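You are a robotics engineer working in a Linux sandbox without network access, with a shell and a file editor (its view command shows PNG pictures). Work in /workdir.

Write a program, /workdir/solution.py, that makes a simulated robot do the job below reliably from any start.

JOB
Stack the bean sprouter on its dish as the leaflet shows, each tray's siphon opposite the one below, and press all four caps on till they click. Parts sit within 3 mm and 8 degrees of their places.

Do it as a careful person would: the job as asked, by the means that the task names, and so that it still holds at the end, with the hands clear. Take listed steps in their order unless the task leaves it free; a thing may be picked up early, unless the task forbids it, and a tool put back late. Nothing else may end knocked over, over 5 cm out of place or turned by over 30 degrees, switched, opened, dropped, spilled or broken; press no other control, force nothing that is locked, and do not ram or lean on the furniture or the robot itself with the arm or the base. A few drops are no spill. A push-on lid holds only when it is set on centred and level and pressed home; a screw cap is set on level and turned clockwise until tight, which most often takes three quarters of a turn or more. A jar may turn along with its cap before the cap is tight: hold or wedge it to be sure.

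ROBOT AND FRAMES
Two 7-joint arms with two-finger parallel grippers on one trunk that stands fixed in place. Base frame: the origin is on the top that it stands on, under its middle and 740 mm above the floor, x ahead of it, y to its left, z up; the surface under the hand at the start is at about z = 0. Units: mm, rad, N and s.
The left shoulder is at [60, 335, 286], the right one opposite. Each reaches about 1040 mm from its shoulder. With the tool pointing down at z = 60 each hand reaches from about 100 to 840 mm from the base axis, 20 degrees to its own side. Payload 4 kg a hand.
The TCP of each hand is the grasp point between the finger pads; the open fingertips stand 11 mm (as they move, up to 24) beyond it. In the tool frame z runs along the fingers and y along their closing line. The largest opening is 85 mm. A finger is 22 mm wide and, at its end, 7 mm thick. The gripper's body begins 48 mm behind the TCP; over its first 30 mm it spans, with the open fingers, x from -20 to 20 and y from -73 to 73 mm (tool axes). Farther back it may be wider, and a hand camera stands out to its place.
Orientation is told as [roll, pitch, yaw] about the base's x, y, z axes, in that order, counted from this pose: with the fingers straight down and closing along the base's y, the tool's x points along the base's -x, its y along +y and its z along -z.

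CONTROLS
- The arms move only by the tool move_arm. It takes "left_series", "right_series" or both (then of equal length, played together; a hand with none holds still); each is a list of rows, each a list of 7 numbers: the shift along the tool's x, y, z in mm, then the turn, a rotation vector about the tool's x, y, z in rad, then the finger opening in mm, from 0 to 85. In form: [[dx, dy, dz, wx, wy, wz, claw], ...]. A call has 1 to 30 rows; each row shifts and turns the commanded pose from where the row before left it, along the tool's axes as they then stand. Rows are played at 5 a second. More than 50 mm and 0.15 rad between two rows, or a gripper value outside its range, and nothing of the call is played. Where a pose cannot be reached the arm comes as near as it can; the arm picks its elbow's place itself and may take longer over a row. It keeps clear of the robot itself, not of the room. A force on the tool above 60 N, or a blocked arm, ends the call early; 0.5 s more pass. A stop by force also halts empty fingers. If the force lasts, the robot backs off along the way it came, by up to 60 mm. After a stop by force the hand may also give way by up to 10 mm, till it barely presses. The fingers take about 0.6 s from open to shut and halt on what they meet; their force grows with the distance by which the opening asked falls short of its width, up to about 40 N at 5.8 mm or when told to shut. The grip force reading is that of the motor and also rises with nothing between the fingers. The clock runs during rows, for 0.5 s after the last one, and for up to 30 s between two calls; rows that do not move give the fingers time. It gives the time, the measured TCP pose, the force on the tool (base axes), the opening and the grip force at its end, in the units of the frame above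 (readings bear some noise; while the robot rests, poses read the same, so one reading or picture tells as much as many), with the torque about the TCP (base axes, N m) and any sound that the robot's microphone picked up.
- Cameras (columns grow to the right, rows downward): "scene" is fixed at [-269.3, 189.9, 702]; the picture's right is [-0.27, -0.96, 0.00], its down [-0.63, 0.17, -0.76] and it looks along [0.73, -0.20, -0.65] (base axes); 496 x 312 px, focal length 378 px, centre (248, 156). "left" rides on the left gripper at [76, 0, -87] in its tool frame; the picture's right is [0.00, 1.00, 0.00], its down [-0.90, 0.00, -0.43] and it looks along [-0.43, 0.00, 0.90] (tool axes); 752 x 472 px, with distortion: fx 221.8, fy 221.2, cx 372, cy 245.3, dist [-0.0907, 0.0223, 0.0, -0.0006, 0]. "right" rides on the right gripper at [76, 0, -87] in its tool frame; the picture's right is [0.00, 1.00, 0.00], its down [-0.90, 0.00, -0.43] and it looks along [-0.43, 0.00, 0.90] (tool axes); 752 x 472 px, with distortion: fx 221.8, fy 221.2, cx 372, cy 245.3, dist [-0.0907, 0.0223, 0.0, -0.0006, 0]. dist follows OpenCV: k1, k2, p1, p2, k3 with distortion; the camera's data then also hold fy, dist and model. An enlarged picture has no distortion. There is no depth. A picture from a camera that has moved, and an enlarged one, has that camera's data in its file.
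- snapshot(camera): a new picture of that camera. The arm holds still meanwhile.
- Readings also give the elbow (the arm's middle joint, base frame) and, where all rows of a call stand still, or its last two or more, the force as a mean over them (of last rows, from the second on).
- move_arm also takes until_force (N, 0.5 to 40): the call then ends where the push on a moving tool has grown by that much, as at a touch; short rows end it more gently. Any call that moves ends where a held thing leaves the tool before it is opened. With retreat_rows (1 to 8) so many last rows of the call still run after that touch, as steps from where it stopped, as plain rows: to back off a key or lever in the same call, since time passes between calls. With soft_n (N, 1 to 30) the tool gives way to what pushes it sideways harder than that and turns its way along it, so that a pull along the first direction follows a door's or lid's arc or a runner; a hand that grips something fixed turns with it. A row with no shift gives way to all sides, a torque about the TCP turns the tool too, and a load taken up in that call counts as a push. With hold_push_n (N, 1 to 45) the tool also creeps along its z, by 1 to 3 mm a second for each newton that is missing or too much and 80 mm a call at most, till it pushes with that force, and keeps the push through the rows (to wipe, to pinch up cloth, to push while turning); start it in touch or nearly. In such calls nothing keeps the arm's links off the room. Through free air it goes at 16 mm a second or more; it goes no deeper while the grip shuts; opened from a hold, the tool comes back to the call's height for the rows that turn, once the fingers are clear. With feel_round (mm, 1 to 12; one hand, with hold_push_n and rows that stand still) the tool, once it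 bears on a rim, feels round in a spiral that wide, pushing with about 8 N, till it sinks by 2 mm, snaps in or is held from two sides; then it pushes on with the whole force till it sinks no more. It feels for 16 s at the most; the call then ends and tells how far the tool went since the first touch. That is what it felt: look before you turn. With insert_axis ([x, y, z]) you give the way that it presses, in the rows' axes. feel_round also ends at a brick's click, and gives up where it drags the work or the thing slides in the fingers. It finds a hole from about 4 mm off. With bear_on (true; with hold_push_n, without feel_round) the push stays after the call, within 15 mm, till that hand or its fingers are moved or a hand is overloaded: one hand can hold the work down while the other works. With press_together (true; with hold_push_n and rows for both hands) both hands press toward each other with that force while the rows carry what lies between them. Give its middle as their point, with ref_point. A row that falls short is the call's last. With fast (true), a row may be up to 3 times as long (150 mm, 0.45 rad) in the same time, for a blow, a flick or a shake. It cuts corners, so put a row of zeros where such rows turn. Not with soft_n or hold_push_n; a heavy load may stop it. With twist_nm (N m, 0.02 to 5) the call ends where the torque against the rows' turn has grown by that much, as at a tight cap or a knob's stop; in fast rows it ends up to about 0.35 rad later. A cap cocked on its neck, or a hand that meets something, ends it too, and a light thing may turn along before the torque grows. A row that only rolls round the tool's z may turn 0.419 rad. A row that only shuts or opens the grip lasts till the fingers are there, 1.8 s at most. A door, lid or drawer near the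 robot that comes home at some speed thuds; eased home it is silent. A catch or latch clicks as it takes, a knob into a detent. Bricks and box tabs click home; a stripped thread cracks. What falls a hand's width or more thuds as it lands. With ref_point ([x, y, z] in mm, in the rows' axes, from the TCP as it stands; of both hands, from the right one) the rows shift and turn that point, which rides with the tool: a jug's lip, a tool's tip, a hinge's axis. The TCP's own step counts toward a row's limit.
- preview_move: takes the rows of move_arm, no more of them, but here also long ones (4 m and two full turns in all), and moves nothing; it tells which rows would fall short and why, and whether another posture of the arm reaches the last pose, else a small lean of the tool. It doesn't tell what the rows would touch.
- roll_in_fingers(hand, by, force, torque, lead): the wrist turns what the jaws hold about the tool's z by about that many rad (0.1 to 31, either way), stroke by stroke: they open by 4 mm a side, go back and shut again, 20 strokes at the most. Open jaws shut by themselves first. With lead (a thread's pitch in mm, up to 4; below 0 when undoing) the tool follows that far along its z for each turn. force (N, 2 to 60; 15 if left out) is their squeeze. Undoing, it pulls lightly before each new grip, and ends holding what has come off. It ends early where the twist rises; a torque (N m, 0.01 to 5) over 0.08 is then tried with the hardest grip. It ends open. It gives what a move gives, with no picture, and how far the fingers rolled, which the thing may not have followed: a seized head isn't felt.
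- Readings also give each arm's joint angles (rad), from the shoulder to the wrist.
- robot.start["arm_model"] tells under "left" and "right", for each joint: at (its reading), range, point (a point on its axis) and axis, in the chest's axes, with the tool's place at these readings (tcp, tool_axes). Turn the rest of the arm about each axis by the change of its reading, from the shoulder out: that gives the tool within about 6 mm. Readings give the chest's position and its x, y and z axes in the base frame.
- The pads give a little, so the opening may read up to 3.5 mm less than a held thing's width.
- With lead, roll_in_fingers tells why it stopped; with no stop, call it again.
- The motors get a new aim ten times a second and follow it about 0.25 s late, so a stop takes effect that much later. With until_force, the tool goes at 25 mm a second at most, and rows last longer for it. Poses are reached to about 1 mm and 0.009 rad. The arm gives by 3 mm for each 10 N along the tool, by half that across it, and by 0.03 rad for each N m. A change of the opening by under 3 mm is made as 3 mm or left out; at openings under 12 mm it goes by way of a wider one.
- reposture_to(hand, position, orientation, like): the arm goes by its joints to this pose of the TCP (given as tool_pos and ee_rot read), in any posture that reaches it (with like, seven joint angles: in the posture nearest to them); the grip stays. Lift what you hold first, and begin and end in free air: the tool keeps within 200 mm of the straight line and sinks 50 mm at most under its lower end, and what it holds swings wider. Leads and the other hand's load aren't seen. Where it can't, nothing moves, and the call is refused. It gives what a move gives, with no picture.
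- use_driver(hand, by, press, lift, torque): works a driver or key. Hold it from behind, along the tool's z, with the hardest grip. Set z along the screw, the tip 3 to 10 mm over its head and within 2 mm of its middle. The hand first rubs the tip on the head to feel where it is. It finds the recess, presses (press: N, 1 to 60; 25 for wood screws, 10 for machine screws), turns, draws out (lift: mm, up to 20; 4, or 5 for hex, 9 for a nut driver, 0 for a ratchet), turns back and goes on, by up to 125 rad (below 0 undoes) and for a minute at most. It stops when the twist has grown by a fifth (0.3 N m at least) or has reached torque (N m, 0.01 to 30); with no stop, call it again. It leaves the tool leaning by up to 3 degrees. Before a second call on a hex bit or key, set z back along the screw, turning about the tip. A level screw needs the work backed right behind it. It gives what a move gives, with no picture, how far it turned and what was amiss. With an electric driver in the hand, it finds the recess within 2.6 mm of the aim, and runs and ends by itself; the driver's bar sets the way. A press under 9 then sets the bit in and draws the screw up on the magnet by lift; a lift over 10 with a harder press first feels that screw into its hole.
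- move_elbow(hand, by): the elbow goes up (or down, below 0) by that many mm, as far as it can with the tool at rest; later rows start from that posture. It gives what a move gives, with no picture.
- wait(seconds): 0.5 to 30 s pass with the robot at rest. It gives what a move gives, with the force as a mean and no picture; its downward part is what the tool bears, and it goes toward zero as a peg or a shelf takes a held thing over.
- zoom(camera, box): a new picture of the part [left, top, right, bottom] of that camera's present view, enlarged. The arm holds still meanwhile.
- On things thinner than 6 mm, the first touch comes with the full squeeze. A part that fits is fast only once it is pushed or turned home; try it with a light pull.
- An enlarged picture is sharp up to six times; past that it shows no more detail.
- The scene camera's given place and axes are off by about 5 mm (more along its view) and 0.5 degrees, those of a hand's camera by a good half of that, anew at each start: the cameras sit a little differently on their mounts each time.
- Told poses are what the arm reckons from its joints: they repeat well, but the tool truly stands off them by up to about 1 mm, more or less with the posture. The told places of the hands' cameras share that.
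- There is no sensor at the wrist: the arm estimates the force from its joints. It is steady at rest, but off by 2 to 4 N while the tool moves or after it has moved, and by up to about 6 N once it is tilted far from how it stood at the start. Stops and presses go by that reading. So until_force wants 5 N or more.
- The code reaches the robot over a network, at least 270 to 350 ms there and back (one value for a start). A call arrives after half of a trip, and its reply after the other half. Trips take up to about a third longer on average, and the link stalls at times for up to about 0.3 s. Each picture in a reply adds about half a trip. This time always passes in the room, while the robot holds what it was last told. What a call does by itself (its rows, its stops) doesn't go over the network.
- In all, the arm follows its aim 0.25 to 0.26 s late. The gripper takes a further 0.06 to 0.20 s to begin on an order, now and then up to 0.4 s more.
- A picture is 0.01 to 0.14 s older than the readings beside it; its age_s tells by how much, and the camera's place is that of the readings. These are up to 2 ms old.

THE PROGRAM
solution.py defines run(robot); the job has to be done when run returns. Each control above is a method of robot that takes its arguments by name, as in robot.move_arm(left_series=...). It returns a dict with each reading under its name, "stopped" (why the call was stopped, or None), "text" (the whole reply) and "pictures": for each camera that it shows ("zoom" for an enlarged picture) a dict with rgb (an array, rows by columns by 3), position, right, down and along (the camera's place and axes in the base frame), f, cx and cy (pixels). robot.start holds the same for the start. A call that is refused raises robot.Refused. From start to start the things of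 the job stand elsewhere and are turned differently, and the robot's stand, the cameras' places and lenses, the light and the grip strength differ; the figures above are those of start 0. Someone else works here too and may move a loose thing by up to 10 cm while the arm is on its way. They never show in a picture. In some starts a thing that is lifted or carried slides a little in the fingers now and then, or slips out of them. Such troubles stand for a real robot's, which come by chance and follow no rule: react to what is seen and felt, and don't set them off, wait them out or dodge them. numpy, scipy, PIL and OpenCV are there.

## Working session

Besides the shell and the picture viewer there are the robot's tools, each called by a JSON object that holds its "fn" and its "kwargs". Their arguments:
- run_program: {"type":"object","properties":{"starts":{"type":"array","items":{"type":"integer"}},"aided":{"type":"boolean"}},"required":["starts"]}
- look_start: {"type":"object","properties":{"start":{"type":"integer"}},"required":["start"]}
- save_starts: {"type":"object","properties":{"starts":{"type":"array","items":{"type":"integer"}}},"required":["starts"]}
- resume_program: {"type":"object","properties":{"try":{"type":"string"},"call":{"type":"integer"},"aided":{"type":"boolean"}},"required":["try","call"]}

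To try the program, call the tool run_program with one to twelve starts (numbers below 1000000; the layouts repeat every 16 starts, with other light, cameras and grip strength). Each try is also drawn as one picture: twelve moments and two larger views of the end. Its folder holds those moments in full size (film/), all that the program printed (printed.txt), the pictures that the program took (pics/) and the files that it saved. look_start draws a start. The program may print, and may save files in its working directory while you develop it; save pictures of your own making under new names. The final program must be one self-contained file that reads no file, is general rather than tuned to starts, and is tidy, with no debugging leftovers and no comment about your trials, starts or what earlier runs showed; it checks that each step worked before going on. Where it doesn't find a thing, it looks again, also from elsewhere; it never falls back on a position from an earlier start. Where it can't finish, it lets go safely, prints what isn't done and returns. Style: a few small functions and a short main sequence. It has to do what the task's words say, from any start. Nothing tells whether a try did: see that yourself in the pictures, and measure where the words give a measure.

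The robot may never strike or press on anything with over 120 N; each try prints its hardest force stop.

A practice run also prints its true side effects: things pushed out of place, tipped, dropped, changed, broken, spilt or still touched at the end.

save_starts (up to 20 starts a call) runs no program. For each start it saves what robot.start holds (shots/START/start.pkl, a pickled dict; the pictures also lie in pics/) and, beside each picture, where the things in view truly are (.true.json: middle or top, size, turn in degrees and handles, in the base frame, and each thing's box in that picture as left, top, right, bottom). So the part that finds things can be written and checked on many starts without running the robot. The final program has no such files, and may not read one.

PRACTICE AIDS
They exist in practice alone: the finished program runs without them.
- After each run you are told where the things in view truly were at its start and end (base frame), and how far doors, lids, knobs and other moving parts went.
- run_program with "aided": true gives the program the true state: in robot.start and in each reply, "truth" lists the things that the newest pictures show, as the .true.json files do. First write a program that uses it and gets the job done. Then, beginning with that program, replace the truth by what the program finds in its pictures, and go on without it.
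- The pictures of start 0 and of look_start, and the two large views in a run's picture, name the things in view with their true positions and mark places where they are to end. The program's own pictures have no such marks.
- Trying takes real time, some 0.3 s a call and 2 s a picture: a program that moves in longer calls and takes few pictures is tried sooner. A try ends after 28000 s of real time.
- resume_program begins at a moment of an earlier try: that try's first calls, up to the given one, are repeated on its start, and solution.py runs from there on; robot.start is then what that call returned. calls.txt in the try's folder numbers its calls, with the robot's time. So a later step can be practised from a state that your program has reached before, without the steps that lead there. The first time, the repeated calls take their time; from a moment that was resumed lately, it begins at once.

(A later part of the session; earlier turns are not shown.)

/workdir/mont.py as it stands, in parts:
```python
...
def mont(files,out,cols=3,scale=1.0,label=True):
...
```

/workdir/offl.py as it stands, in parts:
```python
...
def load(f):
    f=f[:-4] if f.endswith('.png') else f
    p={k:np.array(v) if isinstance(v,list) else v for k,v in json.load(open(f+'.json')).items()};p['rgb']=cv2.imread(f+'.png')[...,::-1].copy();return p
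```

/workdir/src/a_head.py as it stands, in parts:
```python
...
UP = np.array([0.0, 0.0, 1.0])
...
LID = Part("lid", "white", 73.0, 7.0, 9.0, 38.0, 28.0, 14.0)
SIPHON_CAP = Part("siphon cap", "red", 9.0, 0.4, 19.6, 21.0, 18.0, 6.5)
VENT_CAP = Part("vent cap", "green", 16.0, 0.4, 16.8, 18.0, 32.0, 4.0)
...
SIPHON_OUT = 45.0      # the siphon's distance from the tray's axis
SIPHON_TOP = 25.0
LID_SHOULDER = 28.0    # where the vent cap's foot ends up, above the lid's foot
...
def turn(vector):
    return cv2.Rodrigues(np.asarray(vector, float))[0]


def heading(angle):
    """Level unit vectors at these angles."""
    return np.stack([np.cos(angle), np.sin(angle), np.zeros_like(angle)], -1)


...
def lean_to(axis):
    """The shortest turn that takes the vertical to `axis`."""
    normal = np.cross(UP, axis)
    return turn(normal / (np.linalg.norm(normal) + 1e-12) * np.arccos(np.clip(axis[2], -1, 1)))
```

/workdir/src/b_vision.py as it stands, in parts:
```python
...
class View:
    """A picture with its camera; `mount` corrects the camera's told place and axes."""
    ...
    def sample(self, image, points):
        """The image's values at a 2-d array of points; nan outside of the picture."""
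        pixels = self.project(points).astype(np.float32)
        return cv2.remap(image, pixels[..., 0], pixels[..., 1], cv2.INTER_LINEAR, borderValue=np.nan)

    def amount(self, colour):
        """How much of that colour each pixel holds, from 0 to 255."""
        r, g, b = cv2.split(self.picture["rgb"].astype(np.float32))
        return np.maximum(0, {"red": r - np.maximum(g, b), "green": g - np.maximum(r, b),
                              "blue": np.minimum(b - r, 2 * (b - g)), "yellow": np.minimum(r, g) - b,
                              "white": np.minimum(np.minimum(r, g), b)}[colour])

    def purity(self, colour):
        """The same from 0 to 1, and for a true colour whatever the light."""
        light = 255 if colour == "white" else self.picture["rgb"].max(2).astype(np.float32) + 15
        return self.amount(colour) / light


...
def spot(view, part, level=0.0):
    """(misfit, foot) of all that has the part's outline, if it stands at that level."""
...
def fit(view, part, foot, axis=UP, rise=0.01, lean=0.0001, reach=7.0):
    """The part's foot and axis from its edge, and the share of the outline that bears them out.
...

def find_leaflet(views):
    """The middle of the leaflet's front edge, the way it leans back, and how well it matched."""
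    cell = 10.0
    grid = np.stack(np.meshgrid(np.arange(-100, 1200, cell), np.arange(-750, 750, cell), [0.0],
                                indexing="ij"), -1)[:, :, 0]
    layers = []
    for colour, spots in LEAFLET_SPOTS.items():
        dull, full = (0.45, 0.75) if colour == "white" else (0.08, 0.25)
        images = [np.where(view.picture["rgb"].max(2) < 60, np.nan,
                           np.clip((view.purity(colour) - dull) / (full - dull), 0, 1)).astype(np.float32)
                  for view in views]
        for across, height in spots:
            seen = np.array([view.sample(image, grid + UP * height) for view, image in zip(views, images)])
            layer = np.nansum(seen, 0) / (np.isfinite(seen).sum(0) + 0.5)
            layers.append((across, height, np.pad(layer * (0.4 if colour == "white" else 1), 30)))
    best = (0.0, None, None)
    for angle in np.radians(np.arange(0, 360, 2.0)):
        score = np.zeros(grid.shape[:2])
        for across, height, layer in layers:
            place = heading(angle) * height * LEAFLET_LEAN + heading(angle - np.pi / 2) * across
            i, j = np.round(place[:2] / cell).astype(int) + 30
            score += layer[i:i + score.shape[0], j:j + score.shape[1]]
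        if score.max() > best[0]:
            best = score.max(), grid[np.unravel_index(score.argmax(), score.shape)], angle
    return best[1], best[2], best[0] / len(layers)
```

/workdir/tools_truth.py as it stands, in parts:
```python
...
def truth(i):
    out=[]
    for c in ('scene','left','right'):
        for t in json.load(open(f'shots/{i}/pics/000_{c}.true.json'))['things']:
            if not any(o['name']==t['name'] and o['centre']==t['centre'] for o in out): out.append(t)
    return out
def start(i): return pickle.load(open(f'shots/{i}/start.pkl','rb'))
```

```bash
cd /workdir; cat kin.py; cat dev.py; cat devbase.py; cat offl.py; cat t1.py; cat mkres.py; cat tools_truth.py; cat mont.py; nproc; free -g
```

```text
import numpy as np
from scipy.spatial.transform import Rotation as Rot
DOWN=np.diag([-1.,1,-1])
def rotv(w):
    t=np.linalg.norm(w)
    if t<1e-12: return np.eye(3)
    k=w/t;K=np.array([[0,-k[2],k[1]],[k[2],0,-k[0]],[-k[1],k[0],0]])
    return np.eye(3)+np.sin(t)*K+(1-np.cos(t))*K@K
class Arm:
    def __init__(s,start,h):
        m=start['arm_model'][h];c=np.array(start['chest position'])
        s.q0=np.array(m['at']);s.P=np.array(m['point'])+c;s.A=np.array(m['axis']);s.A/=np.linalg.norm(s.A,axis=1)[:,None]
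        s.tcp=np.array(m['tcp'])+c;s.R=np.array(m['tool_axes']).T;s.rng=np.array(m['range'])
    def fk(s,q):
        R=np.eye(3);t=np.zeros(3);P=[];A=[]
        for i in range(7):
            p=R@s.P[i]+t;a=R@s.A[i];P.append(p);A.append(a)
            D=rotv(a*(q[i]-s.q0[i]));R=D@R;t=D@(t-p)+p
        return R@s.tcp+t,R@s.R,np.array(P),np.array(A)
    def ik(s,q,p,R,W=np.ones(7),it=4):
        q=np.array(q,float)
        for _ in range(it):
            p0,R0,P,A=s.fk(q)
            e=np.r_[(p-p0)/1000,Rot.from_matrix(R@R0.T).as_rotvec()]
            J=np.r_[np.cross(A,p0-P).T/1000,A.T]*W
            q+=W*(J.T@np.linalg.solve(J@J.T+1e-6*np.eye(6),e))
        return q
    def swivel(s,q):
        _,_,P,_=s.fk(q);S,E,W=P[1],P[3],P[5];u=(W-S)/np.linalg.norm(W-S)
        up=np.array([0,0,1.])-u*u[2];up/=np.linalg.norm(up);left=np.cross(up,u)
        return np.degrees(np.arctan2((E-S)@left,(E-S)@up))
def planar(a,h,p,R):
    S=a.P[1];W=p-309.5*R[:,2];d=W-np.array([60,np.sign(S[1])*330,286]);az=np.arctan2(d[1],d[0]);r=np.hypot(*d[:2]);L=min(np.linalg.norm(d),733)
    sg=-1 if h=='left' else 1
    q4=np.arccos((L*L-420.8**2-314.3**2)/(2*420.8*314.3));q2=np.arctan2(r,d[2])-np.arctan2(314.3*np.sin(q4),420.8+314.3*np.cos(q4))
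    Rl=Rot.from_euler('z',-az).as_matrix()@R
    q6=np.arctan2(Rl[0,2],Rl[2,2])%(2*np.pi)-q2-q4
    q=np.array([sg*az,q2,0,q4,0,q6,0]);_,R0,_,A=a.fk(q)
    q[6]=np.arctan2(np.cross(R0[:,0],R[:,0])@A[6],R0[:,0]@R[:,0])
    return a.ik(q,p,R,W=np.array([1,1,0,1,1,1,1.]),it=8)
import numpy as np, time, pickle
from scipy.spatial.transform import Rotation as Rot
DOWN=np.diag([-1.,1,-1])
def pose(r,h): return np.array(r[h+'_tool_pos']),Rot.from_euler('xyz',r[h+'_ee_rot']).as_matrix()@DOWN
def yawR(y,tilt=0): return Rot.from_euler('z',y).as_matrix()@DOWN@Rot.from_euler('y',tilt).as_matrix()
class Dev:
    def __init__(s,robot):
        s.robot=robot;s.r=robot.start;s.log=[];s.cmd={h:pose(s.r,h) for h in('left','right')}
    def go(s,h,p,R=None,g=85,step=40,turn=None,meas=False,quiet=False,**k):
        p0,R0=pose(s.r,h) if meas else s.cmd[h]
        R=R0 if R is None else R
        w=Rot.from_matrix(R0.T@R).as_rotvec() if turn is None else np.array([0,0,-turn]); d=np.array(p)-p0
        n=int(max(1,np.ceil(np.linalg.norm(d)/step),np.ceil(np.linalg.norm(w)/.145)))
        rows=[[float(x) for x in [*((R0@Rot.from_rotvec(w*i/n).as_matrix()).T@d/n),*(w/n),g]] for i in range(n)]
        q0=s.r[h+'_joint angles'];t0=s.r['t']
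        for i in range(0,n,30):
            s.r=r=s.robot.move_arm(**{h+'_series':rows[i:i+30]},**k)
        s.cmd[h]=pose(r,h) if r['stopped'] else (np.array(p,float),R)
        s.log.append(dict(h=h,p0=p0,R0=R0,p=np.array(p),w=w,n=n,q0=q0,q=r[h+'_joint angles'],dt=r['t']-t0,stopped=r['stopped'],text=r['text']))
        if not quiet: print('GO',h,np.round(p,1),g,n,'->',r[h+'_tool_pos'],r[h+'_ee_rot'],'F',r[h+'_contact_force'],'M',r[h+'_moment'],'gap',r[h+'_finger_gap'],r[h+'_finger_force'],'t',r['t'],r['stopped'],s.extra(r))
        return r
    def extra(s,r): return [l for l in r['text'].split('\n') if not l.startswith(('left_','right_','t:','chest')) and 'joints allow' not in l]
    def sync(s,r,h):
        s.r=r;s.cmd[h]=pose(r,h);return r
    def save(s): pickle.dump(s.log,open('log.pkl','wb'))
import numpy as np
from scipy.spatial.transform import Rotation as Rot
DOWN=np.diag([-1.,1,-1])
def rotv(w):
    t=np.linalg.norm(w)
    if t<1e-12: return np.eye(3)
    k=w/t;K=np.array([[0,-k[2],k[1]],[k[2],0,-k[0]],[-k[1],k[0],0]])
    return np.eye(3)+np.sin(t)*K+(1-np.cos(t))*K@K
class Arm:
    def __init__(s,start,h):
        m=start['arm_model'][h];c=np.array(start['chest position'])
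        s.q0=np.array(m['at']);s.P=np.array(m['point'])+c;s.A=np.array(m['axis']);s.A/=np.linalg.norm(s.A,axis=1)[:,None]
        s.tcp=np.array(m['tcp'])+c;s.R=np.array(m['tool_axes']).T;s.rng=np.array(m['range'])
    def fk(s,q):
        R=np.eye(3);t=np.zeros(3);P=[];A=[]
        for i in range(7):
            p=R@s.P[i]+t;a=R@s.A[i];P.append(p);A.append(a)
            D=rotv(a*(q[i]-s.q0[i]));R=D@R;t=D@(t-p)+p
        return R@s.tcp+t,R@s.R,np.array(P),np.array(A)
    def ik(s,q,p,R,W=np.ones(7),it=4):
        q=np.array(q,float)
        for _ in range(it):
            p0,R0,P,A=s.fk(q)
            e=np.r_[(p-p0)/1000,Rot.from_matrix(R@R0.T).as_rotvec()]
            J=np.r_[np.cross(A,p0-P).T/1000,A.T]*W
            q+=W*(J.T@np.linalg.solve(J@J.T+1e-6*np.eye(6),e))
        return q
    def swivel(s,q):
        _,_,P,_=s.fk(q);S,E,W=P[1],P[3],P[5];u=(W-S)/np.linalg.norm(W-S)
        up=np.array([0,0,1.])-u*u[2];up/=np.linalg.norm(up);left=np.cross(up,u)
        return np.degrees(np.arctan2((E-S)@left,(E-S)@up))
def planar(a,h,p,R):
    S=a.P[1];W=p-309.5*R[:,2];d=W-np.array([60,np.sign(S[1])*330,286]);az=np.arctan2(d[1],d[0]);r=np.hypot(*d[:2]);L=min(np.linalg.norm(d),733)
    sg=-1 if h=='left' else 1
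    q4=np.arccos((L*L-420.8**2-314.3**2)/(2*420.8*314.3));q2=np.arctan2(r,d[2])-np.arctan2(314.3*np.sin(q4),420.8+314.3*np.cos(q4))
    Rl=Rot.from_euler('z',-az).as_matrix()@R
    q6=np.arctan2(Rl[0,2],Rl[2,2])%(2*np.pi)-q2-q4
    q=np.array([sg*az,q2,0,q4,0,q6,0]);_,R0,_,A=a.fk(q)
    q[6]=np.arctan2(np.cross(R0[:,0],R[:,0])@A[6],R0[:,0]@R[:,0])
    return a.ik(q,p,R,W=np.array([1,1,0,1,1,1,1.]),it=8)
def project(p,P):
    d=P-p['position']; x=d@p['right'];y=d@p['down'];z=d@p['along']
    a,b=x/z,y/z
    if 'dist' in p:
        k1,k2,p1,p2,k3=p['dist'];r=a*a+b*b;s=1+k1*r+k2*r*r
        a,b=a*s+2*p1*a*b+p2*(r+2*a*a),b*s+p1*(r+2*b*b)+2*p2*a*b
    return np.stack([p['cx']+p['f']*a,p['cy']+p.get('fy',p['f'])*b],-1)
class Dev2(Dev):
    def __init__(s,robot,start=None):
        Dev.__init__(s,robot);st=start or robot.start
        s.arm={h:Arm(st,h) for h in('left','right')};s.p0=st['pictures'];s.mount={};s.shots=[]
        for h in s.arm:
            p,R=pose(st,h);c=st['pictures'][h];s.mount[h]={k:R.T@(c[k]-(p if k=='position' else 0)) for k in('position','right','down','along')}
    def jump(s,h,p,R):
        p=np.array(p,float);q=planar(s.arm[h],h,p,R);t=s.r['t'];q0=np.array(s.r[h+'_joint angles'])
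        r=s.robot.reposture_to(hand=h,position=p.tolist(),orientation=Rot.from_matrix(R@DOWN).as_euler('xyz').tolist(),like=q.tolist())
        s.r=r;s.cmd[h]=(p,R);print('JUMP',h,p,np.round(q,2),'->',r[h+'_tool_pos'],r[h+'_ee_rot'],r[h+'_joint angles'],'dt %.1f maxdq %.2f'%(r['t']-t,np.abs(q-q0).max()),r['stopped'],s.extra(r))
    def cam(s,h):
        if h=='scene': return s.p0[h]
        p,R=pose(s.r,h);return {**s.p0[h],**{k:R@v+(p if k=='position' else 0) for k,v in s.mount[h].items()}}
    def zoom(s,h,c,rad,tag=''):
        a=np.linspace(0,6.28,24);P=np.array(c)+np.c_[rad*np.cos(a),rad*np.sin(a),np.sin(5*a)*rad*.2]
        cam=s.cam(h);uv=project(cam,P);H,W=cam['rgb'].shape[:2]
        box=[int(max(0,uv[:,0].min())),int(max(0,uv[:,1].min())),int(min(W,uv[:,0].max())),int(min(H,uv[:,1].max()))]
        r=s.robot.zoom(camera=h,box=box);z=r['pictures']['zoom']
        s.shots.append(dict(tag=tag,h=h,c=np.array(c),pic=z,tool=pose(s.r,h) if h!='scene' else None,box=box));return z
    def save(s): pickle.dump(s.shots,open('shots.pkl','wb'))
import numpy as np, time, pickle
from scipy.spatial.transform import Rotation as Rot
DOWN=np.diag([-1.,1,-1])
def pose(r,h): return np.array(r[h+'_tool_pos']),Rot.from_euler('xyz',r[h+'_ee_rot']).as_matrix()@DOWN
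def yawR(y,tilt=0): return Rot.from_euler('z',y).as_matrix()@DOWN@Rot.from_euler('y',tilt).as_matrix()
class Dev:
    def __init__(s,robot):
        s.robot=robot;s.r=robot.start;s.log=[];s.cmd={h:pose(s.r,h) for h in('left','right')}
    def go(s,h,p,R=None,g=85,step=40,turn=None,meas=False,quiet=False,**k):
        p0,R0=pose(s.r,h) if meas else s.cmd[h]
        R=R0 if R is None else R
        w=Rot.from_matrix(R0.T@R).as_rotvec() if turn is None else np.array([0,0,-turn]); d=np.array(p)-p0
        n=int(max(1,np.ceil(np.linalg.norm(d)/step),np.ceil(np.linalg.norm(w)/.145)))
        rows=[[float(x) for x in [*((R0@Rot.from_rotvec(w*i/n).as_matrix()).T@d/n),*(w/n),g]] for i in range(n)]
        q0=s.r[h+'_joint angles'];t0=s.r['t']
        for i in range(0,n,30):
            s.r=r=s.robot.move_arm(**{h+'_series':rows[i:i+30]},**k)
        s.cmd[h]=pose(r,h) if r['stopped'] else (np.array(p,float),R)
        s.log.append(dict(h=h,p0=p0,R0=R0,p=np.array(p),w=w,n=n,q0=q0,q=r[h+'_joint angles'],dt=r['t']-t0,stopped=r['stopped'],text=r['text']))
        if not quiet: print('GO',h,np.round(p,1),g,n,'->',r[h+'_tool_pos'],r[h+'_ee_rot'],'F',r[h+'_contact_force'],'M',r[h+'_moment'],'gap',r[h+'_finger_gap'],r[h+'_finger_force'],'t',r['t'],r['stopped'],s.extra(r))
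        return r
    def extra(s,r): return [l for l in r['text'].split('\n') if not l.startswith(('left_','right_','t:','chest')) and 'joints allow' not in l]
    def sync(s,r,h):
        s.r=r;s.cmd[h]=pose(r,h);return r
    def save(s): pickle.dump(s.log,open('log.pkl','wb'))
import glob,pickle,json,numpy as np,cv2
exec(open('/workdir/src/a_head.py').read()+open('/workdir/src/b_vision.py').read())
np.set_printoptions(precision=2,suppress=True,linewidth=200)
def load(f):
    f=f[:-4] if f.endswith('.png') else f
    p={k:np.array(v) if isinstance(v,list) else v for k,v in json.load(open(f+'.json')).items()};p['rgb']=cv2.imread(f+'.png')[...,::-1].copy();return p
from vis import *
np.set_printoptions(precision=2,suppress=True,linewidth=200)
S=pickle.load(open('runs/007_start2/shots.pkl','rb'))
G={'dish':78.5,'tray':72.7,'tray2':72.7}
S=[s for s in S if s['tag'] in G];del S[11]
def solve(S,free_r=True):
    tags=sorted({s['tag'] for s in S});x=np.r_[np.zeros(6),np.concatenate([[*[s for s in S if s['tag']==t][0]['c'],G[t]] for t in tags])];x0=x.copy()
    for reach in(5,2.5,2):
        o=lambda s,x:x[6+4*tags.index(s['tag']):][:4]
        E=[trace(fix(s,x),feat(s),o(s,x)[:3],o(s,x)[3],reach) for s in S]
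        def res(x,split=False):
            r=[]
            for s,e in zip(S,E):
                c=fix(s,x);P=hit(c['position'],rays(c,e),o(s,x)[2]);r.append(np.linalg.norm(P-o(s,x)[:3],axis=1)-o(s,x)[3])
            return r if split else np.r_[np.concatenate(r),(x[8]-x0[8])*10,x[:6]*.02]
        x=least_squares(res,x,loss='soft_l1',f_scale=.2).x
    print(x[:6],x[6:].reshape(-1,4).tolist() and x[6:].reshape(-1,4));return x,res(x,True),E
x,r,E=solve(S);print([(len(a),round(np.median(np.abs(a)),2)) for a in r])
for s,e in zip(S,E):
    c=fix(s,x);P=hit(c['position'],rays(c,e),x[8+4*['dish','tray','tray2'].index(s['tag'])])
    f=least_squares(lambda y:np.linalg.norm(P[:,:2]-y[:2],axis=1)-y[2],[*s['c'][:2],75],loss='soft_l1',f_scale=.1);print(s['tag'],f.x,np.median(np.abs(f.fun)).round(3))
solve(S[:8]);solve(S[1:5]);solve(S[:6]);solve(S[8:11])
pickle.dump(x,open('x007.pkl','wb'))
import pickle,sys
s=pickle.load(open(f'shots/{sys.argv[1]}/start.pkl','rb'))
small={k:v for k,v in s.items() if k not in('pictures','text')}
small['pictures']={c:{k:(v.tolist() if hasattr(v,'tolist') else v) for k,v in p.items() if k!='rgb'} for c,p in s['pictures'].items()}
print(open('dev.py').read());print("ST=%r\nfor c,p in ST['pictures'].items():\n    for k in p: p[k]=np.array(p[k])\n    p['rgb']=np.zeros((312,496,3) if c=='scene' else (472,752,3))\nZ=lambda z:np.array([0,0,z])\n"%small)
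import json,pickle,numpy as np
def truth(i):
    out=[]
    for c in ('scene','left','right'):
        for t in json.load(open(f'shots/{i}/pics/000_{c}.true.json'))['things']:
            if not any(o['name']==t['name'] and o['centre']==t['centre'] for o in out): out.append(t)
    return out
def start(i): return pickle.load(open(f'shots/{i}/start.pkl','rb'))
import sys,cv2,numpy as np
def mont(files,out,cols=3,scale=1.0,label=True):
    ims=[cv2.imread(f) if isinstance(f,str) else f for f in files]
    ims=[cv2.resize(i,None,fx=scale,fy=scale,interpolation=cv2.INTER_AREA if scale<1 else cv2.INTER_CUBIC) for i in ims]
    H=max(i.shape[0] for i in ims);W=max(i.shape[1] for i in ims)
    rows=(len(ims)+cols-1)//cols
    M=np.zeros((rows*H,cols*W,3),np.uint8)
    for k,i in enumerate(ims):
        if label and isinstance(files[k],str): cv2.putText(i,files[k].split('/')[-1][:-4],(3,14),0,.45,(255,0,255),1)
        M[k//cols*H:k//cols*H+i.shape[0],k%cols*W:k%cols*W+i.shape[1]]=i
    cv2.imwrite(out,M)
if __name__=='__main__':
    mont(sys.argv[4:],sys.argv[1],int(sys.argv[2]),float(sys.argv[3]))
2
               total        used        free      shared  buff/cache   available
Mem:               3           0           3           0           0           3
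Swap:              0           0           0
```

```bash
cd /workdir; cat solution.py | tail -60; cat t5.py; python3 - <<'E'
from tools_truth import *
for t in truth(0): print(t)
s=start(0); print(s.keys()); print(s['arm_model']['left'])
for i in range(16):
    print(i,[(t['name'][:14],[int(x) for x in t['centre'][:2]]) for t in truth(i)])
E
```

```text
    Rl=Rot.from_euler('z',-az).as_matrix()@R
    q6=np.arctan2(Rl[0,2],Rl[2,2])%(2*np.pi)-q2-q4
    q=np.array([sg*az,q2,0,q4,0,q6,0]);_,R0,_,A=a.fk(q)
    q[6]=np.arctan2(np.cross(R0[:,0],R[:,0])@A[6],R0[:,0]@R[:,0])
    return a.ik(q,p,R,W=np.array([1,1,0,1,1,1,1.]),it=8)
def project(p,P):
    d=P-p['position']; x=d@p['right'];y=d@p['down'];z=d@p['along']
    a,b=x/z,y/z
    if 'dist' in p:
        k1,k2,p1,p2,k3=p['dist'];r=a*a+b*b;s=1+k1*r+k2*r*r
        a,b=a*s+2*p1*a*b+p2*(r+2*a*a),b*s+p1*(r+2*b*b)+2*p2*a*b
    return np.stack([p['cx']+p['f']*a,p['cy']+p.get('fy',p['f'])*b],-1)
class Dev2(Dev):
    def __init__(s,robot,start=None):
        Dev.__init__(s,robot);st=start or robot.start
        s.arm={h:Arm(st,h) for h in('left','right')};s.p0=st['pictures'];s.mount={};s.shots=[]
        for h in s.arm:
            p,R=pose(st,h);c=st['pictures'][h];s.mount[h]={k:R.T@(c[k]-(p if k=='position' else 0)) for k in('position','right','down','along')}
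    def jump(s,h,p,R):
        p=np.array(p,float);q=planar(s.arm[h],h,p,R);t=s.r['t'];q0=np.array(s.r[h+'_joint angles'])
        r=s.robot.reposture_to(hand=h,position=p.tolist(),orientation=Rot.from_matrix(R@DOWN).as_euler('xyz').tolist(),like=q.tolist())
        s.r=r;s.cmd[h]=(p,R);print('JUMP',h,p,np.round(q,2),'->',r[h+'_tool_pos'],r[h+'_ee_rot'],r[h+'_joint angles'],'dt %.1f maxdq %.2f'%(r['t']-t,np.abs(q-q0).max()),r['stopped'],s.extra(r))
    def cam(s,h):
        if h=='scene': return s.p0[h]
        p,R=pose(s.r,h);return {**s.p0[h],**{k:R@v+(p if k=='position' else 0) for k,v in s.mount[h].items()}}
    def zoom(s,h,c,rad,tag=''):
        a=np.linspace(0,6.28,24);P=np.array(c)+np.c_[rad*np.cos(a),rad*np.sin(a),np.sin(5*a)*rad*.2]
        cam=s.cam(h);uv=project(cam,P);H,W=cam['rgb'].shape[:2]
        box=[int(max(0,uv[:,0].min())),int(max(0,uv[:,1].min())),int(min(W,uv[:,0].max())),int(min(H,uv[:,1].max()))]
        r=s.robot.zoom(camera=h,box=box);z=r['pictures']['zoom']
        s.shots.append(dict(tag=tag,h=h,c=np.array(c),pic=z,tool=pose(s.r,h) if h!='scene' else None,box=box));return z
    def save(s): pickle.dump(s.shots,open('shots.pkl','wb'))
Z=lambda z:np.array([0,0,z])
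def run(robot):
    import sys;sys.stdout=open('log.txt','w')
    D=Dev2(robot);snaps=[];T=[]
    def snap(h,tag):
        r=robot.snapshot(camera=h);snaps.append(dict(h=h,tag=tag,pic=r['pictures'][h],tool=pose(D.r,h)))
        for t in r['truth']:
            if not any(o['name']==t['name'] and o['centre']==t['centre'] for o in T): T.append(t)
    for h in('left','right'):
        p=D.cmd[h][0];D.go(h,[p[0],p[1],400],quiet=True)
    for h in('left','right'): snap(h,'up')
    order=('left','right') if abs(D.cmd['left'][0][1])>abs(D.cmd['right'][0][1]) else ('right','left')
    for h in order:
        s=1 if h=='left' else -1
        side=np.sign(D.r[h+'_joint angles'][6])
        D.jump(h,[430,230*s,400],yawR(side*s*np.pi/2));snap(h,'side')
        D.jump(h,[400,270*s,400],yawR(np.pi));snap(h,'park')
    pickle.dump((snaps,T),open('snaps.pkl','wb'))
    for t in T:
        c=np.array([*t['centre'][:2],0]);h='left' if c[1]>0 else 'right';d=c[:2]-[60,335*np.sign(c[1])]
        if t['name']=='leaflet' or not 300<np.hypot(*d)<600 or abs(c[1])>300: continue
        az=np.arctan2(d[1],d[0])+np.pi;top=t['size'][2]
        D.jump(h,c+Z(250),yawR(az))
        for y in((-1.5,0,1.5) if t['name'] in('sprouter lid','vent cap') else (0,)):
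            D.jump(h,c+Z(top+90),yawR(az+y));D.zoom(h,c+Z(top),t['size'][0]/2+15,t['name']);D.shots[-1]['truth']=t
            if t['name']=='sprouter lid': D.zoom(h,c+Z(top),30,'knob');D.shots[-1]['truth']=t
        D.jump(h,c+Z(300),yawR(az));D.jump(h,[400,270*np.sign(c[1]),400],yawR(np.pi))
    D.save();sys.stdout.flush()
from offl import *
import time
for f in sorted(glob.glob('runs/01[01]_*/snaps.pkl')):
    S,T=pickle.load(open(f,'rb'));V=[View(s['pic']) for s in S];t0=time.time()
    p,a,q=find_leaflet(V);L=[t for t in T if t['name']=='leaflet'][0];b=np.radians(L['yaw']+90)
    print(f[9:16],'leaflet',(p-(np.array([*L['centre'][:2],0])-97*heading(b)))[:2],round(np.degrees(wrap(a-b))),round(q,2),round(time.time()-t0,1),end=' | ')
    t0=time.time()
    for part,name in((DISH,'drip dish'),(GREEN,'sprouting tray'),(YELLOW,'sprouting tray'),(BLUE,'sprouting tray'),(LID,'sprouter lid'),(SIPHON_CAP,'siphon cap'),(VENT_CAP,'vent cap')):
        C=[c for v in V for c in spot(v,part)];tr=[np.array(t['centre']) for t in T if t['name']==name]
        def leaf(c,v):
            r=c+UP*10-v.origin;n=heading(a)-UP*LEAFLET_LEAN;h=v.origin+r*((p-v.origin)@n)/(r@n)
            return abs((h-p)@heading(a-np.pi/2))<220 and -10<h[2]<275
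        C=[c for v in V for c in spot(v,part) if not leaf(c[1],v) and -90<c[1][0]<1100 and abs(c[1][1])<620]
        good=[[ (m,apart(c,t)) for m,c in C if apart(c,t)<20] for t in tr]
        bad=[(round(m,1),c[:2].round().tolist()) for m,c in C if min(apart(c,t) for t in tr)>=20]
        print(part.name[:4],' '.join('%d:%.1f/%.0f'%(len(g),*min(g)) if g else '-' for g in good if g or name!='sprouting tray'),'BAD%s'%str(bad).replace('np.float64','') if bad else '',end='; ')
    print()
{'name': 'drip dish', 'centre': [511.0, -67.0, 18.0], 'size': [158.0, 158.0, 36.0], 'yaw': -102.0, 'tilt': 0, 'foot_top_z': [0.0, 36.0], 'box': [231, 129, 288, 172]}
{'name': 'sprouting tray', 'centre': [310.0, 173.0, 23.0], 'size': [146.0, 146.0, 45.0], 'yaw': -155.0, 'tilt': 0, 'foot_top_z': [0.0, 45.0], 'box': [151, 191, 217, 251]}
{'name': 'sprouting tray', 'centre': [234.0, -140.0, 23.0], 'size': [146.0, 146.0, 45.0], 'yaw': 18.0, 'tilt': 0, 'foot_top_z': [0.0, 45.0], 'box': [292, 187, 358, 246]}
{'name': 'sprouting tray', 'centre': [743.0, -140.0, 23.0], 'size': [146.0, 146.0, 45.0], 'yaw': 155.0, 'tilt': 0, 'foot_top_z': [0.0, 45.0], 'box': [238, 85, 282, 120]}
{'name': 'sprouter lid', 'centre': [629.0, 161.0, 19.0], 'size': [146.0, 146.0, 38.0], 'yaw': 144.0, 'tilt': 0, 'foot_top_z': [0.0, 38.0], 'box': [148, 126, 198, 158]}
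{'name': 'siphon cap', 'centre': [142.0, 93.0, 11.0], 'size': [18.0, 18.0, 21.0], 'yaw': 18.0, 'tilt': 0, 'foot_top_z': [0.0, 21.0], 'box': [233, 271, 242, 284]}
{'name': 'siphon cap', 'centre': [127.0, 10.0, 11.0], 'size': [18.0, 18.0, 21.0], 'yaw': -93.0, 'tilt': 0, 'foot_top_z': [0.0, 21.0], 'box': [274, 268, 283, 281]}
{'name': 'siphon cap', 'centre': [931.0, -61.0, 11.0], 'size': [18.0, 18.0, 21.0], 'yaw': 0.0, 'tilt': 0, 'foot_top_z': [0.0, 21.0], 'box': [221, 78, 226, 85]}
{'name': 'vent cap', 'centre': [907.0, -197.0, 9.0], 'size': [32.0, 32.0, 18.0], 'yaw': -25.0, 'tilt': 0, 'foot_top_z': [0.0, 18.0], 'box': [257, 76, 266, 84]}
{'name': 'leaflet', 'centre': [478.0, -324.0, 133.0], 'size': [420.0, 193.0, 265.0], 'yaw': 180.0, 'tilt': 0, 'foot_top_z': [0.0, 265.0], 'box': [290, 30, 437, 204]}
dict_keys(['stopped', 'text', 't', 'left_tool_pos', 'left_ee_rot', 'left_contact_force', 'left_moment', 'left_finger_gap', 'left_finger_force', 'left_joint angles', 'left_elbow', 'right_tool_pos', 'right_ee_rot', 'right_contact_force', 'right_moment', 'right_finger_gap', 'right_finger_force', 'right_joint angles', 'right_elbow', 'chest position', 'chest axes', 'pictures', 'arm_model'])
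{'at': [0.03142, 0.3557, -0.63478, 1.4748, 0.21206, 1.38003, 2.46528], 'range': [[-3.05433, 3.05433], [-2.19911, 2.19911], [-3.05433, 3.05433], [0.03491, 2.53073], [-3.05433, 3.05433], [-2.04204, 2.04204], [-3.05433, 3.05433]], 'point': [[60.0, 330.0, -128.3], [60.2, 335.4, 0.0], [133.6, 339.4, 197.3], [203.1, 332.1, 395.8], [359.0, 199.0, 357.7], [440.0, 133.8, 337.6], [440.0, 133.6, 170.2]], 'axis': [[0.0, 0.0, -1.0], [0.0314, 0.9995, 0.0], [0.348, -0.0109, 0.9374], [0.5808, 0.7874, -0.2064], [0.7658, -0.6146, -0.1892], [0.6259, 0.7799, 0.0002], [0.0005, -0.0002, -1.0]], 'slides': [False, False, False, False, False, False, False], 'tcp': [440.1, 133.6, 28.1], 'tool_axes': [[-1.0, 0.0, -0.0005], [0.0, 1.0, -0.0002], [0.0005, -0.0002, -1.0]]}
0 [('drip dish', [511, -67]), ('sprouting tray', [310, 173]), ('sprouting tray', [234, -140]), ('sprouting tray', [743, -140]), ('sprouter lid', [629, 161]), ('siphon cap', [142, 93]), ('siphon cap', [127, 10]), ('siphon cap', [931, -61]), ('vent cap', [907, -197]), ('leaflet', [478, -324])]
1 [('drip dish', [481, 45]), ('sprouting tray', [725, -84]), ('sprouting tray', [765, 224]), ('sprouting tray', [76, 155]), ('sprouter lid', [238, -131]), ('siphon cap', [873, -150]), ('siphon cap', [886, 76]), ('siphon cap', [320, 60]), ('vent cap', [84, -185]), ('leaflet', [414, 301])]
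2 [('drip dish', [497, 65]), ('sprouting tray', [194, 88]), ('sprouting tray', [200, -150]), ('sprouting tray', [729, -128]), ('sprouter lid', [728, 186]), ('siphon cap', [404, -160]), ('siphon cap', [446, -148]), ('siphon cap', [771, 45]), ('vent cap', [854, -80]), ('leaflet', [478, -335])]
3 [('drip dish', [204, 150]), ('sprouting tray', [187, -48]), ('sprouting tray', [417, -329]), ('sprouting tray', [500, 462]), ('sprouter lid', [257, 359]), ('siphon cap', [312, 40]), ('siphon cap', [236, -226]), ('siphon cap', [240, 539]), ('vent cap', [320, 516]), ('leaflet', [551, 88])]
4 [('drip dish', [349, 95]), ('sprouting tray', [260, -230]), ('sprouting tray', [578, -296]), ('sprouting tray', [532, 368]), ('sprouter lid', [320, 289]), ('siphon cap', [237, -375]), ('siphon cap', [413, -127]), ('siphon cap', [313, 508]), ('vent cap', [222, 406]), ('leaflet', [643, 31])]
5 [('drip dish', [228, 90]), ('sprouting tray', [141, -153]), ('sprouting tray', [447, -198]), ('sprouting tray', [499, 402]), ('sprouter lid', [207, 279]), ('siphon cap', [217, -342]), ('siphon cap', [352, -408]), ('siphon cap', [438, 193]), ('vent cap', [252, 413]), ('leaflet', [679, 25])]
6 [('drip dish', [186, -87]), ('sprouting tray', [238, -295]), ('sprouting tray', [581, -454]), ('sprouting tray', [471, 271]), ('sprouter lid', [273, 159]), ('siphon cap', [303, -489]), ('siphon cap', [359, -171]), ('siphon cap', [106, 72]), ('vent cap', [288, 351]), ('leaflet', [576, -130])]
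7 [('drip dish', [451, -57]), ('sprouting tray', [260, 237]), ('sprouting tray', [232, -87]), ('sprouting tray', [863, -217]), ('sprouter lid', [655, 147]), ('siphon cap', [-20, 107]), ('siphon cap', [102, 31]), ('siphon cap', [950, 74]), ('vent cap', [674, -32]), ('leaflet', [460, -323])]
8 [('drip dish', [416, 67]), ('sprouting tray', [357, -208]), ('sprouting tray', [566, -293]), ('sprouting tray', [566, 404]), ('sprouter lid', [298, 274]), ('siphon cap', [458, -335]), ('siphon cap', [356, -435]), ('siphon cap', [505, 208]), ('vent cap', [442, 528]), ('leaflet', [674, 28])]
9 [('drip dish', [450, 52]), ('sprouting tray', [126, -176]), ('sprouting tray', [473, -247]), ('sprouting tray', [490, 293]), ('sprouter lid', [213, 189]), ('siphon cap', [377, -368]), ('siphon cap', [607, -376]), ('siphon cap', [474, 527]), ('vent cap', [515, 447]), ('leaflet', [674, 28])]
10 [('drip dish', [453, 6]), ('sprouting tray', [649, -106]), ('sprouting tray', [676, 115]), ('sprouting tray', [257, 140]), ('sprouter lid', [145, -101]), ('siphon cap', [759, -62]), ('siphon cap', [884, 194]), ('siphon cap', [286, -69]), ('vent cap', [43, 121]), ('leaflet', [527, 332])]
11 [('drip dish', [217, 103]), ('sprouting tray', [254, -285]), ('sprouting tray', [447, 37]), ('sprouting tray', [278, 338]), ('sprouter lid', [406, 539]), ('siphon cap', [527, -287]), ('siphon cap', [266, -106]), ('siphon cap', [496, 373]), ('vent cap', [271, 550]), ('leaflet', [682, 125])]
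12 [('drip dish', [484, -98]), ('sprouting tray', [977, -59]), ('sprouting tray', [712, -52]), ('sprouting tray', [257, 140]), ('sprouter lid', [251, -44]), ('siphon cap', [1000, 156]), ('siphon cap', [547, 147]), ('siphon cap', [121, 79]), ('vent cap', [186, -162]), ('leaflet', [573, 310])]
13 [('drip dish', [211, 33]), ('sprouting tray', [249, -206]), ('sprouting tray', [579, -349]), ('sprouting tray', [471, 95]), ('sprouter lid', [324, 322]), ('siphon cap', [429, -144]), ('siphon cap', [207, -318]), ('siphon cap', [352, 128]), ('vent cap', [203, 461]), ('leaflet', [676, 3])]
14 [('drip dish', [447, 87]), ('sprouting tray', [542, -161]), ('sprouting tray', [701, 71]), ('sprouting tray', [245, 69]), ('sprouter lid', [302, -219]), ('siphon cap', [864, -107]), ('siphon cap', [863, 148]), ('vent cap', [106, -61]), ('leaflet', [536, 323])]
15 [('drip dish', [505, 1]), ('sprouting tray', [729, -99]), ('sprouting tray', [915, 228]), ('sprouting tray', [210, 88]), ('sprouter lid', [293, -172]), ('siphon cap', [905, 11]), ('siphon cap', [608, 130]), ('vent cap', [89, -124]), ('leaflet', [570, 287])]
```

View /workdir/start0/pics/000_scene.png

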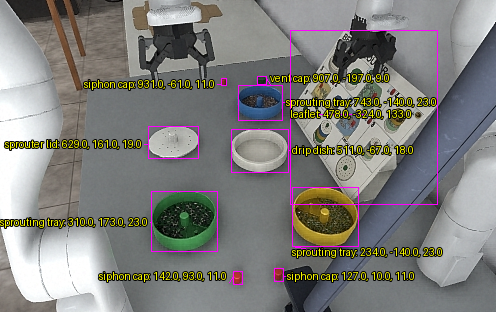

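```bash
cd /workdir; cat > t6.py <<'E'
from offl import *
from mont import mont
import time
ims=[]
for f in sorted(glob.glob('runs/011_*/shots.pkl')):
    for s in pickle.load(open(f,'rb')):
        t=s['truth'];v=View(s['pic'])
        if s['tag']=='knob' or s['tag']=='drip dish': continue
        if s['tag']=='sprouting tray':
            part=max(TRAYS,key=lambda p:v.purity(p.colour).mean())
        else: part={'sprouter lid':LID,'siphon cap':SIPHON_CAP,'vent cap':VENT_CAP}[s['tag']]
        c=np.array([*t['centre'][:2],0.]);t0=time.time()
        sp=spot(v,part)
        foot,axis,share=fit(v,part,c,rise=3,lean=0.1 if part.radius>50 else 1e-4)
        print(f[9:16],s['h'],part.name,[(round(m,2),(q-c)[:2]) for m,q in sp],foot-c,axis[:2]*57.3,round(share,2),round(time.time()-t0,2))
        if part in TRAYS:
            g=np.stack(np.meshgrid(np.arange(-76,76,.5),np.arange(-76,76,.5),[25.]),-1)[:,:,0]
            im=v.sample(s['pic']['rgb'].astype(np.float32),foot+g@turn(UP*np.radians(t['yaw'])).T)
            ims.append(np.nan_to_num(im).astype(np.uint8)[...,::-1].copy())
print(len(ims));mont(ims[:15],'pics/m.png',5,1)
E
python3 t6.py
```

```text
start24 right green tray [(np.float64(0.13), array([-1.05, -1.32]))] [-1.33 -1.4  -0.18] [0.49 0.16] 0.99 0.04
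start24 right yellow tray [(np.float64(0.22), array([-1.5 , -0.94]))] [-1.8  -0.98 -0.23] [0.61 0.08] 0.99 0.03
start24 left siphon cap [(np.float64(0.07), array([2.65, 3.26]))] [ 2.49  3.34 -0.53] [-0. -0.] 1.0 0.04
start25 right yellow tray [(np.float64(0.77), array([0.71, 0.53]))] [2.68 0.95 5.47] [0.28 0.11] 1.0 0.03
start25 left blue tray [(np.float64(0.09), array([0.45, 2.86]))] [-0.14  2.9  -1.02] [0.44 0.17] 0.98 0.04
start26 right siphon cap [(np.float64(0.19), array([1.37, 2.83]))] [ 0.09  1.42 -4.92] [-0.  0.] 0.95 0.03
start27 left yellow tray [(np.float64(0.08), array([-0.51, -0.66]))] [-0.97 -0.43 -0.51] [ 0.46 -0.3 ] 1.0 0.04
start27 right siphon cap [(np.float64(0.22), array([-1.81, -0.84]))] [-0.96 -0.67  1.81] [-0.  0.] 0.92 0.03
start27 right siphon cap [(np.float64(0.12), array([-0.85, -1.26]))] [-0.25 -0.68  1.83] [ 0. -0.] 1.0 0.03
start28 right lid [(np.float64(0.04), array([-0.04,  0.04]))] [-0.41  0.3  -1.12] [0.06 0.06] 1.0 0.05
start28 right lid [(np.float64(0.06), array([0.52, 0.16]))] [ 0.23 -0.08 -1.3 ] [ 0.05 -0.07] 1.0 0.05
start28 right lid [(np.float64(0.08), array([0.14, 0.66]))] [ 0.44  0.49 -1.48] [-0.02 -0.02] 1.0 0.04
start28 left siphon cap [(np.float64(0.05), array([1.07, 0.99]))] [ 0.94  1.07 -0.35] [-0. -0.] 1.0 0.03
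start29 left blue tray [(np.float64(0.08), array([ 0.97, -2.07]))] [ 0.7  -1.98 -0.38] [ 0.13 -0.16] 1.0 0.04
start29 right siphon cap [(np.float64(0.07), array([-1.32, -0.22]))] [-2.01 -0.57 -1.99] [-0.  0.] 1.0 0.03
start29 left siphon cap [(np.float64(0.1), array([ 0.79, -2.96]))] [ 0.2  -2.48 -2.08] [0. 0.] 0.8 0.03
start30 right green tray [(np.float64(0.62), array([3.71, 1.97]))] [5.79 2.58 5.61] [-0.09 -0.3 ] 1.0 0.04
start30 left blue tray [(np.float64(0.04), array([ 1.87, -1.8 ]))] [ 1.46 -1.29 -1.58] [ 0.14 -0.1 ] 1.0 0.04
start30 left siphon cap [(np.float64(0.11), array([ 0.9 , -2.69]))] [ 0.74 -1.35 -3.41] [0. 0.] 1.0 0.03
start31 left siphon cap [(np.float64(0.19), array([ 2.66, -0.12]))] [ 0.23  0.79 -6.47] [-0. -0.] 1.0 0.03
start31 right siphon cap [(np.float64(0.08), array([-0.15,  1.39]))] [-0.27  1.01 -1.06] [-0.  0.] 0.94 0.03
8
```

View /workdir/pics/m.png

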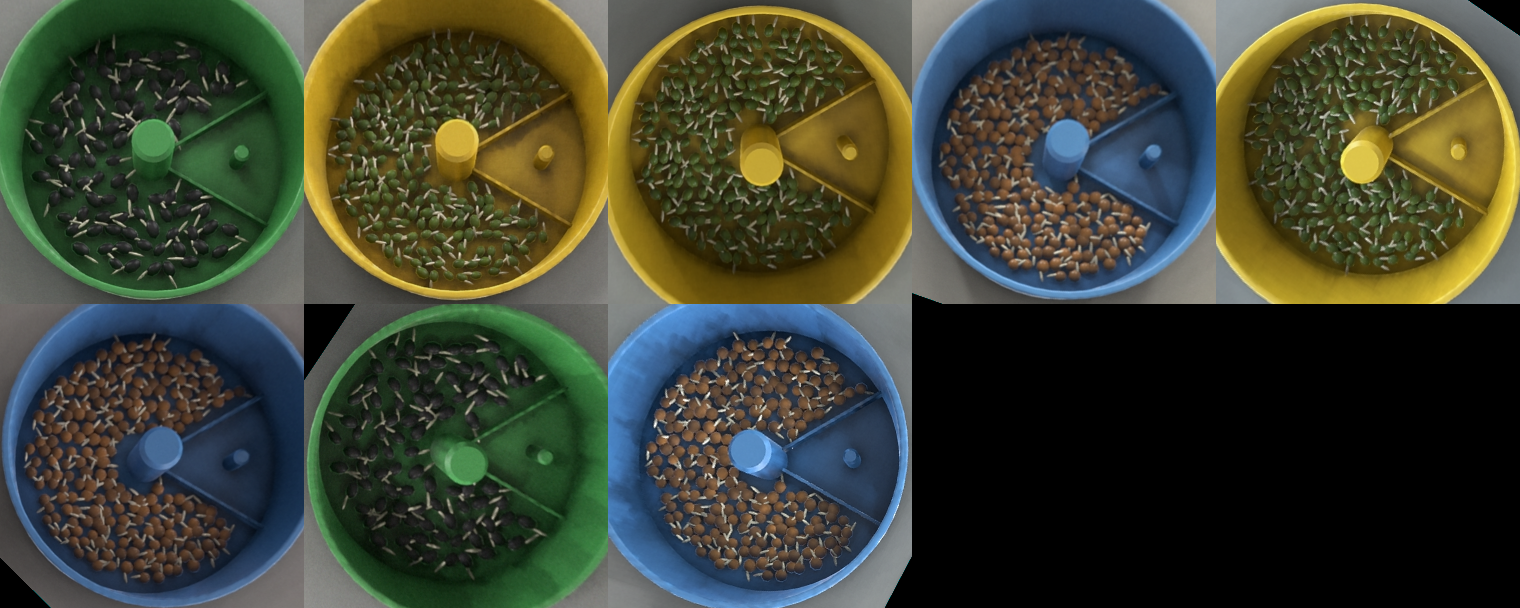

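```bash
cd /workdir; cat > t7.py <<'E'
from offl import *
from mont import mont
ims=[]
for f in sorted(glob.glob('runs/011_*/shots.pkl')):
    for s in pickle.load(open(f,'rb')):
        t=s['truth'];v=View(s['pic'])
        if s['tag']!='sprouting tray': continue
        part=max(TRAYS,key=lambda p:v.purity(p.colour).mean())
        c=np.array([*t['centre'][:2],0.])
        foot,axis,share=fit(v,part,c,rise=3,lean=0.1)
        g=np.stack(np.meshgrid(np.arange(33,57,.1),np.arange(-12,12,.1),[25.]),-1)[:,:,0]
        im=v.sample(s['pic']['rgb'].astype(np.float32),foot+g@turn(UP*np.radians(t['yaw'])).T@lean_to(axis).T)
        im=np.nan_to_num(im).astype(np.uint8)[...,::-1].copy()
        for a in range(0,360,30): cv2.circle(im,(int(120+40*np.cos(a/57.3)),int(120+40*np.sin(a/57.3))),1,(0,0,255),-1)
        ims.append(im)
mont(ims[:15],'pics/m.png',4,1)
E
python3 t7.py; ls runs/008_start2 runs/008_start2/film | head -30
```

```text
runs/008_start2:
calls.txt
film
film.png
pics
printed.txt
shots.pkl
solution.py

runs/008_start2/film:
00_0s.png
01_15s.png
02_26s.png
03_42s.png
04_60s.png
05_74s.png
06_93s.png
07_110s.png
08_130s.png
09_150s.png
10_168s.png
11_179s.png
```

View /workdir/pics/m.png

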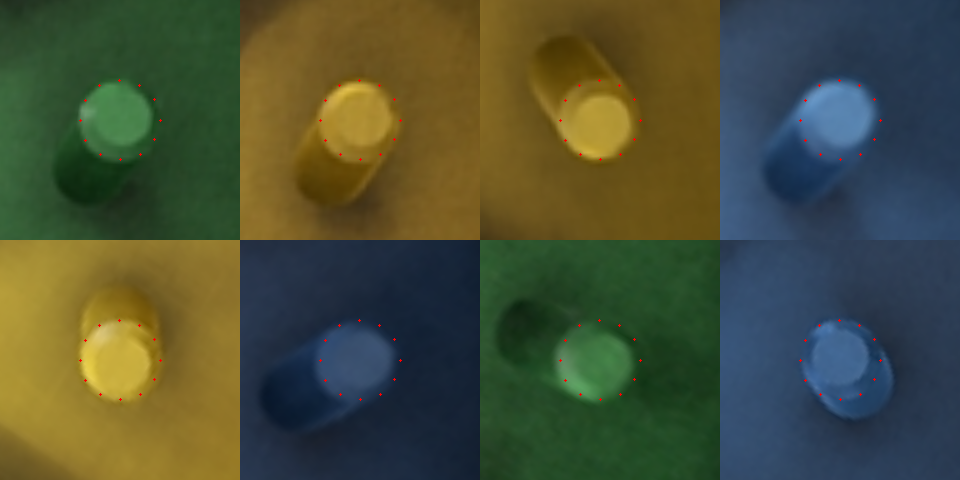

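```bash
cd /workdir; python3 - <<'E'
s=open('src/b_vision.py').read()
new='''def find_siphon(view, tray, foot, axis):
    """The head of the tray's siphon, a bright disc amid a floor without beans; None if not seen."""
    image = np.log(view.amount(tray.colour) + 10)
    frame = lean_to(axis)
    ring = heading(np.linspace(0, 2 * np.pi, 48, endpoint=False)) @ frame.T

    def scores(places):
        centres = foot + (places + SIPHON_TOP * UP) @ frame.T
        inside, outside, floor = (view.sample(image, centres[:, None] + r * ring) for r in (3.4, 4.5, 11.0))
        disc = np.sqrt(np.clip(inside - outside, 0, 0.5)).mean(1)
        return np.nan_to_num(disc), np.nan_to_num(np.abs(np.diff(floor)).mean(1), nan=1.0)

    places = SIPHON_OUT * heading(np.radians(np.arange(0, 360, 0.5)))
    disc, beans = scores(places)
    best = np.argmax(disc - 3 * beans)
    if disc[best] - 3 * beans[best] < 0.1:
        return None
    near = places[best] + np.mgrid[-1.5:1.6:0.1, -1.5:1.6:0.1, :1].reshape(3, -1).T
    weights = np.exp(60 * scores(near)[0].astype(float))
    return foot + frame @ (weights @ near / weights.sum() + SIPHON_TOP * UP)


def find_leaflet('''
s=s.replace('def find_leaflet(',new,1)
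open('src/b_vision.py','w').write(s)
s=open('src/a_head.py').read().replace('SIPHON_TOP = 25.0','SIPHON_TOP = 24.0      # the height of its head\'s edge');open('src/a_head.py','w').write(s)
E
cat > t7.py <<'E'
from offl import *
src=open('src/b_vision.py').read().replace("    if disc[best] - 3","    print(disc[best],beans[best],np.roll(disc-3*beans,-best)[20:-20].max(),end=' ')\n    if disc[best] - 3");exec(src)
for f in sorted(glob.glob('runs/011_*/shots.pkl')):
    for s in pickle.load(open(f,'rb')):
        t=s['truth'];v=View(s['pic'])
        if s['tag']!='sprouting tray': continue
        part=max(TRAYS,key=lambda p:v.purity(p.colour).mean())
        c=np.array([*t['centre'][:2],0.])
        foot,axis,share=fit(v,part,c,rise=3,lean=0.1)
        p=find_siphon(v,part,foot,axis);d=lean_to(axis).T@(p-foot)
        print(part.name,np.hypot(*d[:2]).round(2),np.degrees(np.arctan2(d[1],d[0])).round(1),t['yaw'])
x=pickle.load(open('x007.pkl','rb'));print(x)
for f in ('runs/007_start2/shots.pkl','runs/008_start2/shots.pkl'):
  for s in pickle.load(open(f,'rb')):
    print(s['tag'],s['h'],s['c'],s['tool'][0],np.degrees(np.arctan2(*s['tool'][1][1::-1,0])).round(),s['pic']['f'])
E
python3 t7.py; python3 mont.py pics/m.png 2 1.5 runs/008_start2/film/0[3568]*.png
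```

```text
0.4945508 0.03560459 -0.0074484423 green tray 44.93 -70.5 -70.0
0.5063683 0.03195419 0.007494062 yellow tray 45.08 -88.5 -88.0
0.48475018 0.019982886 0.037885904 yellow tray 45.02 107.6 107.0
0.5272342 0.030626088 0.12857258 blue tray 45.08 -116.1 -115.0
0.43255818 0.021621289 -0.0177456 yellow tray 45.1 18.6 18.0
0.44760194 0.0203971 0.08385232 blue tray 44.98 -165.2 -165.0
0.43972385 0.03249035 0.0004003048 green tray 44.69 166.8 166.0
0.44855657 0.024042854 -0.0049399137 blue tray 45.09 -83.1 -83.0
[ -1.23   0.49  -4.17   0.38   0.29  -0.2  497.31  65.09  36.    79.09 194.76  87.09  45.4   73.12 497.73  64.21  74.58  73.02]
dish left [497.  65.  36.] [496.5  64.8 229.9] -157.0 683.9
dish left [497.  65.  36.] [497.1  65.4 119.9] -157.0 450.5
dish left [497.  65.  36.] [497.   65.2 119.8] -72.0 447.1
dish left [497.  65.  36.] [496.7  65.  119.6] 9.0 452.6
dish left [497.  65.  36.] [496.6  65.3 119.7] 94.0 456.2
dish left [497.  65.  36.] [496.7  65.  230.1] 94.0 695.2
dish left [497.  65.  36.] [496.6 175.3 200.5] -31.0 505.1
dish left [497.  65.  36.] [386.4  64.8 199.8] -31.0 435.8
tray left [194.  88.  45.] [193.7  88.2 129.7] -176.0 511.3
tray left [194.  88.  45.] [194.2  87.8 129.7] -61.0 519.4
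tray left [194.  88.  45.] [194.4  88.3 129.8] 53.0 509.9
tray left [194.  88.  45.] [194.1  88.2  47.5] -61.0 315.5
grip left [194.  88.  45.] [194.   88.2  47.4] -61.0 314.4
held left [194.  88. 108.] [194.2  88.2 110.5] -61.0 315.5Traceback (most recent call last):
  File "/workdir/t7.py", line 15, in <module>
    print(s['tag'],s['h'],s['c'],s['tool'][0],np.degrees(np.arctan2(*s['tool'][1][1::-1,0])).round(),s['pic']['f'])
                                 ~~~~~~~~~^^^
TypeError: 'NoneType' object is not subscriptable
```

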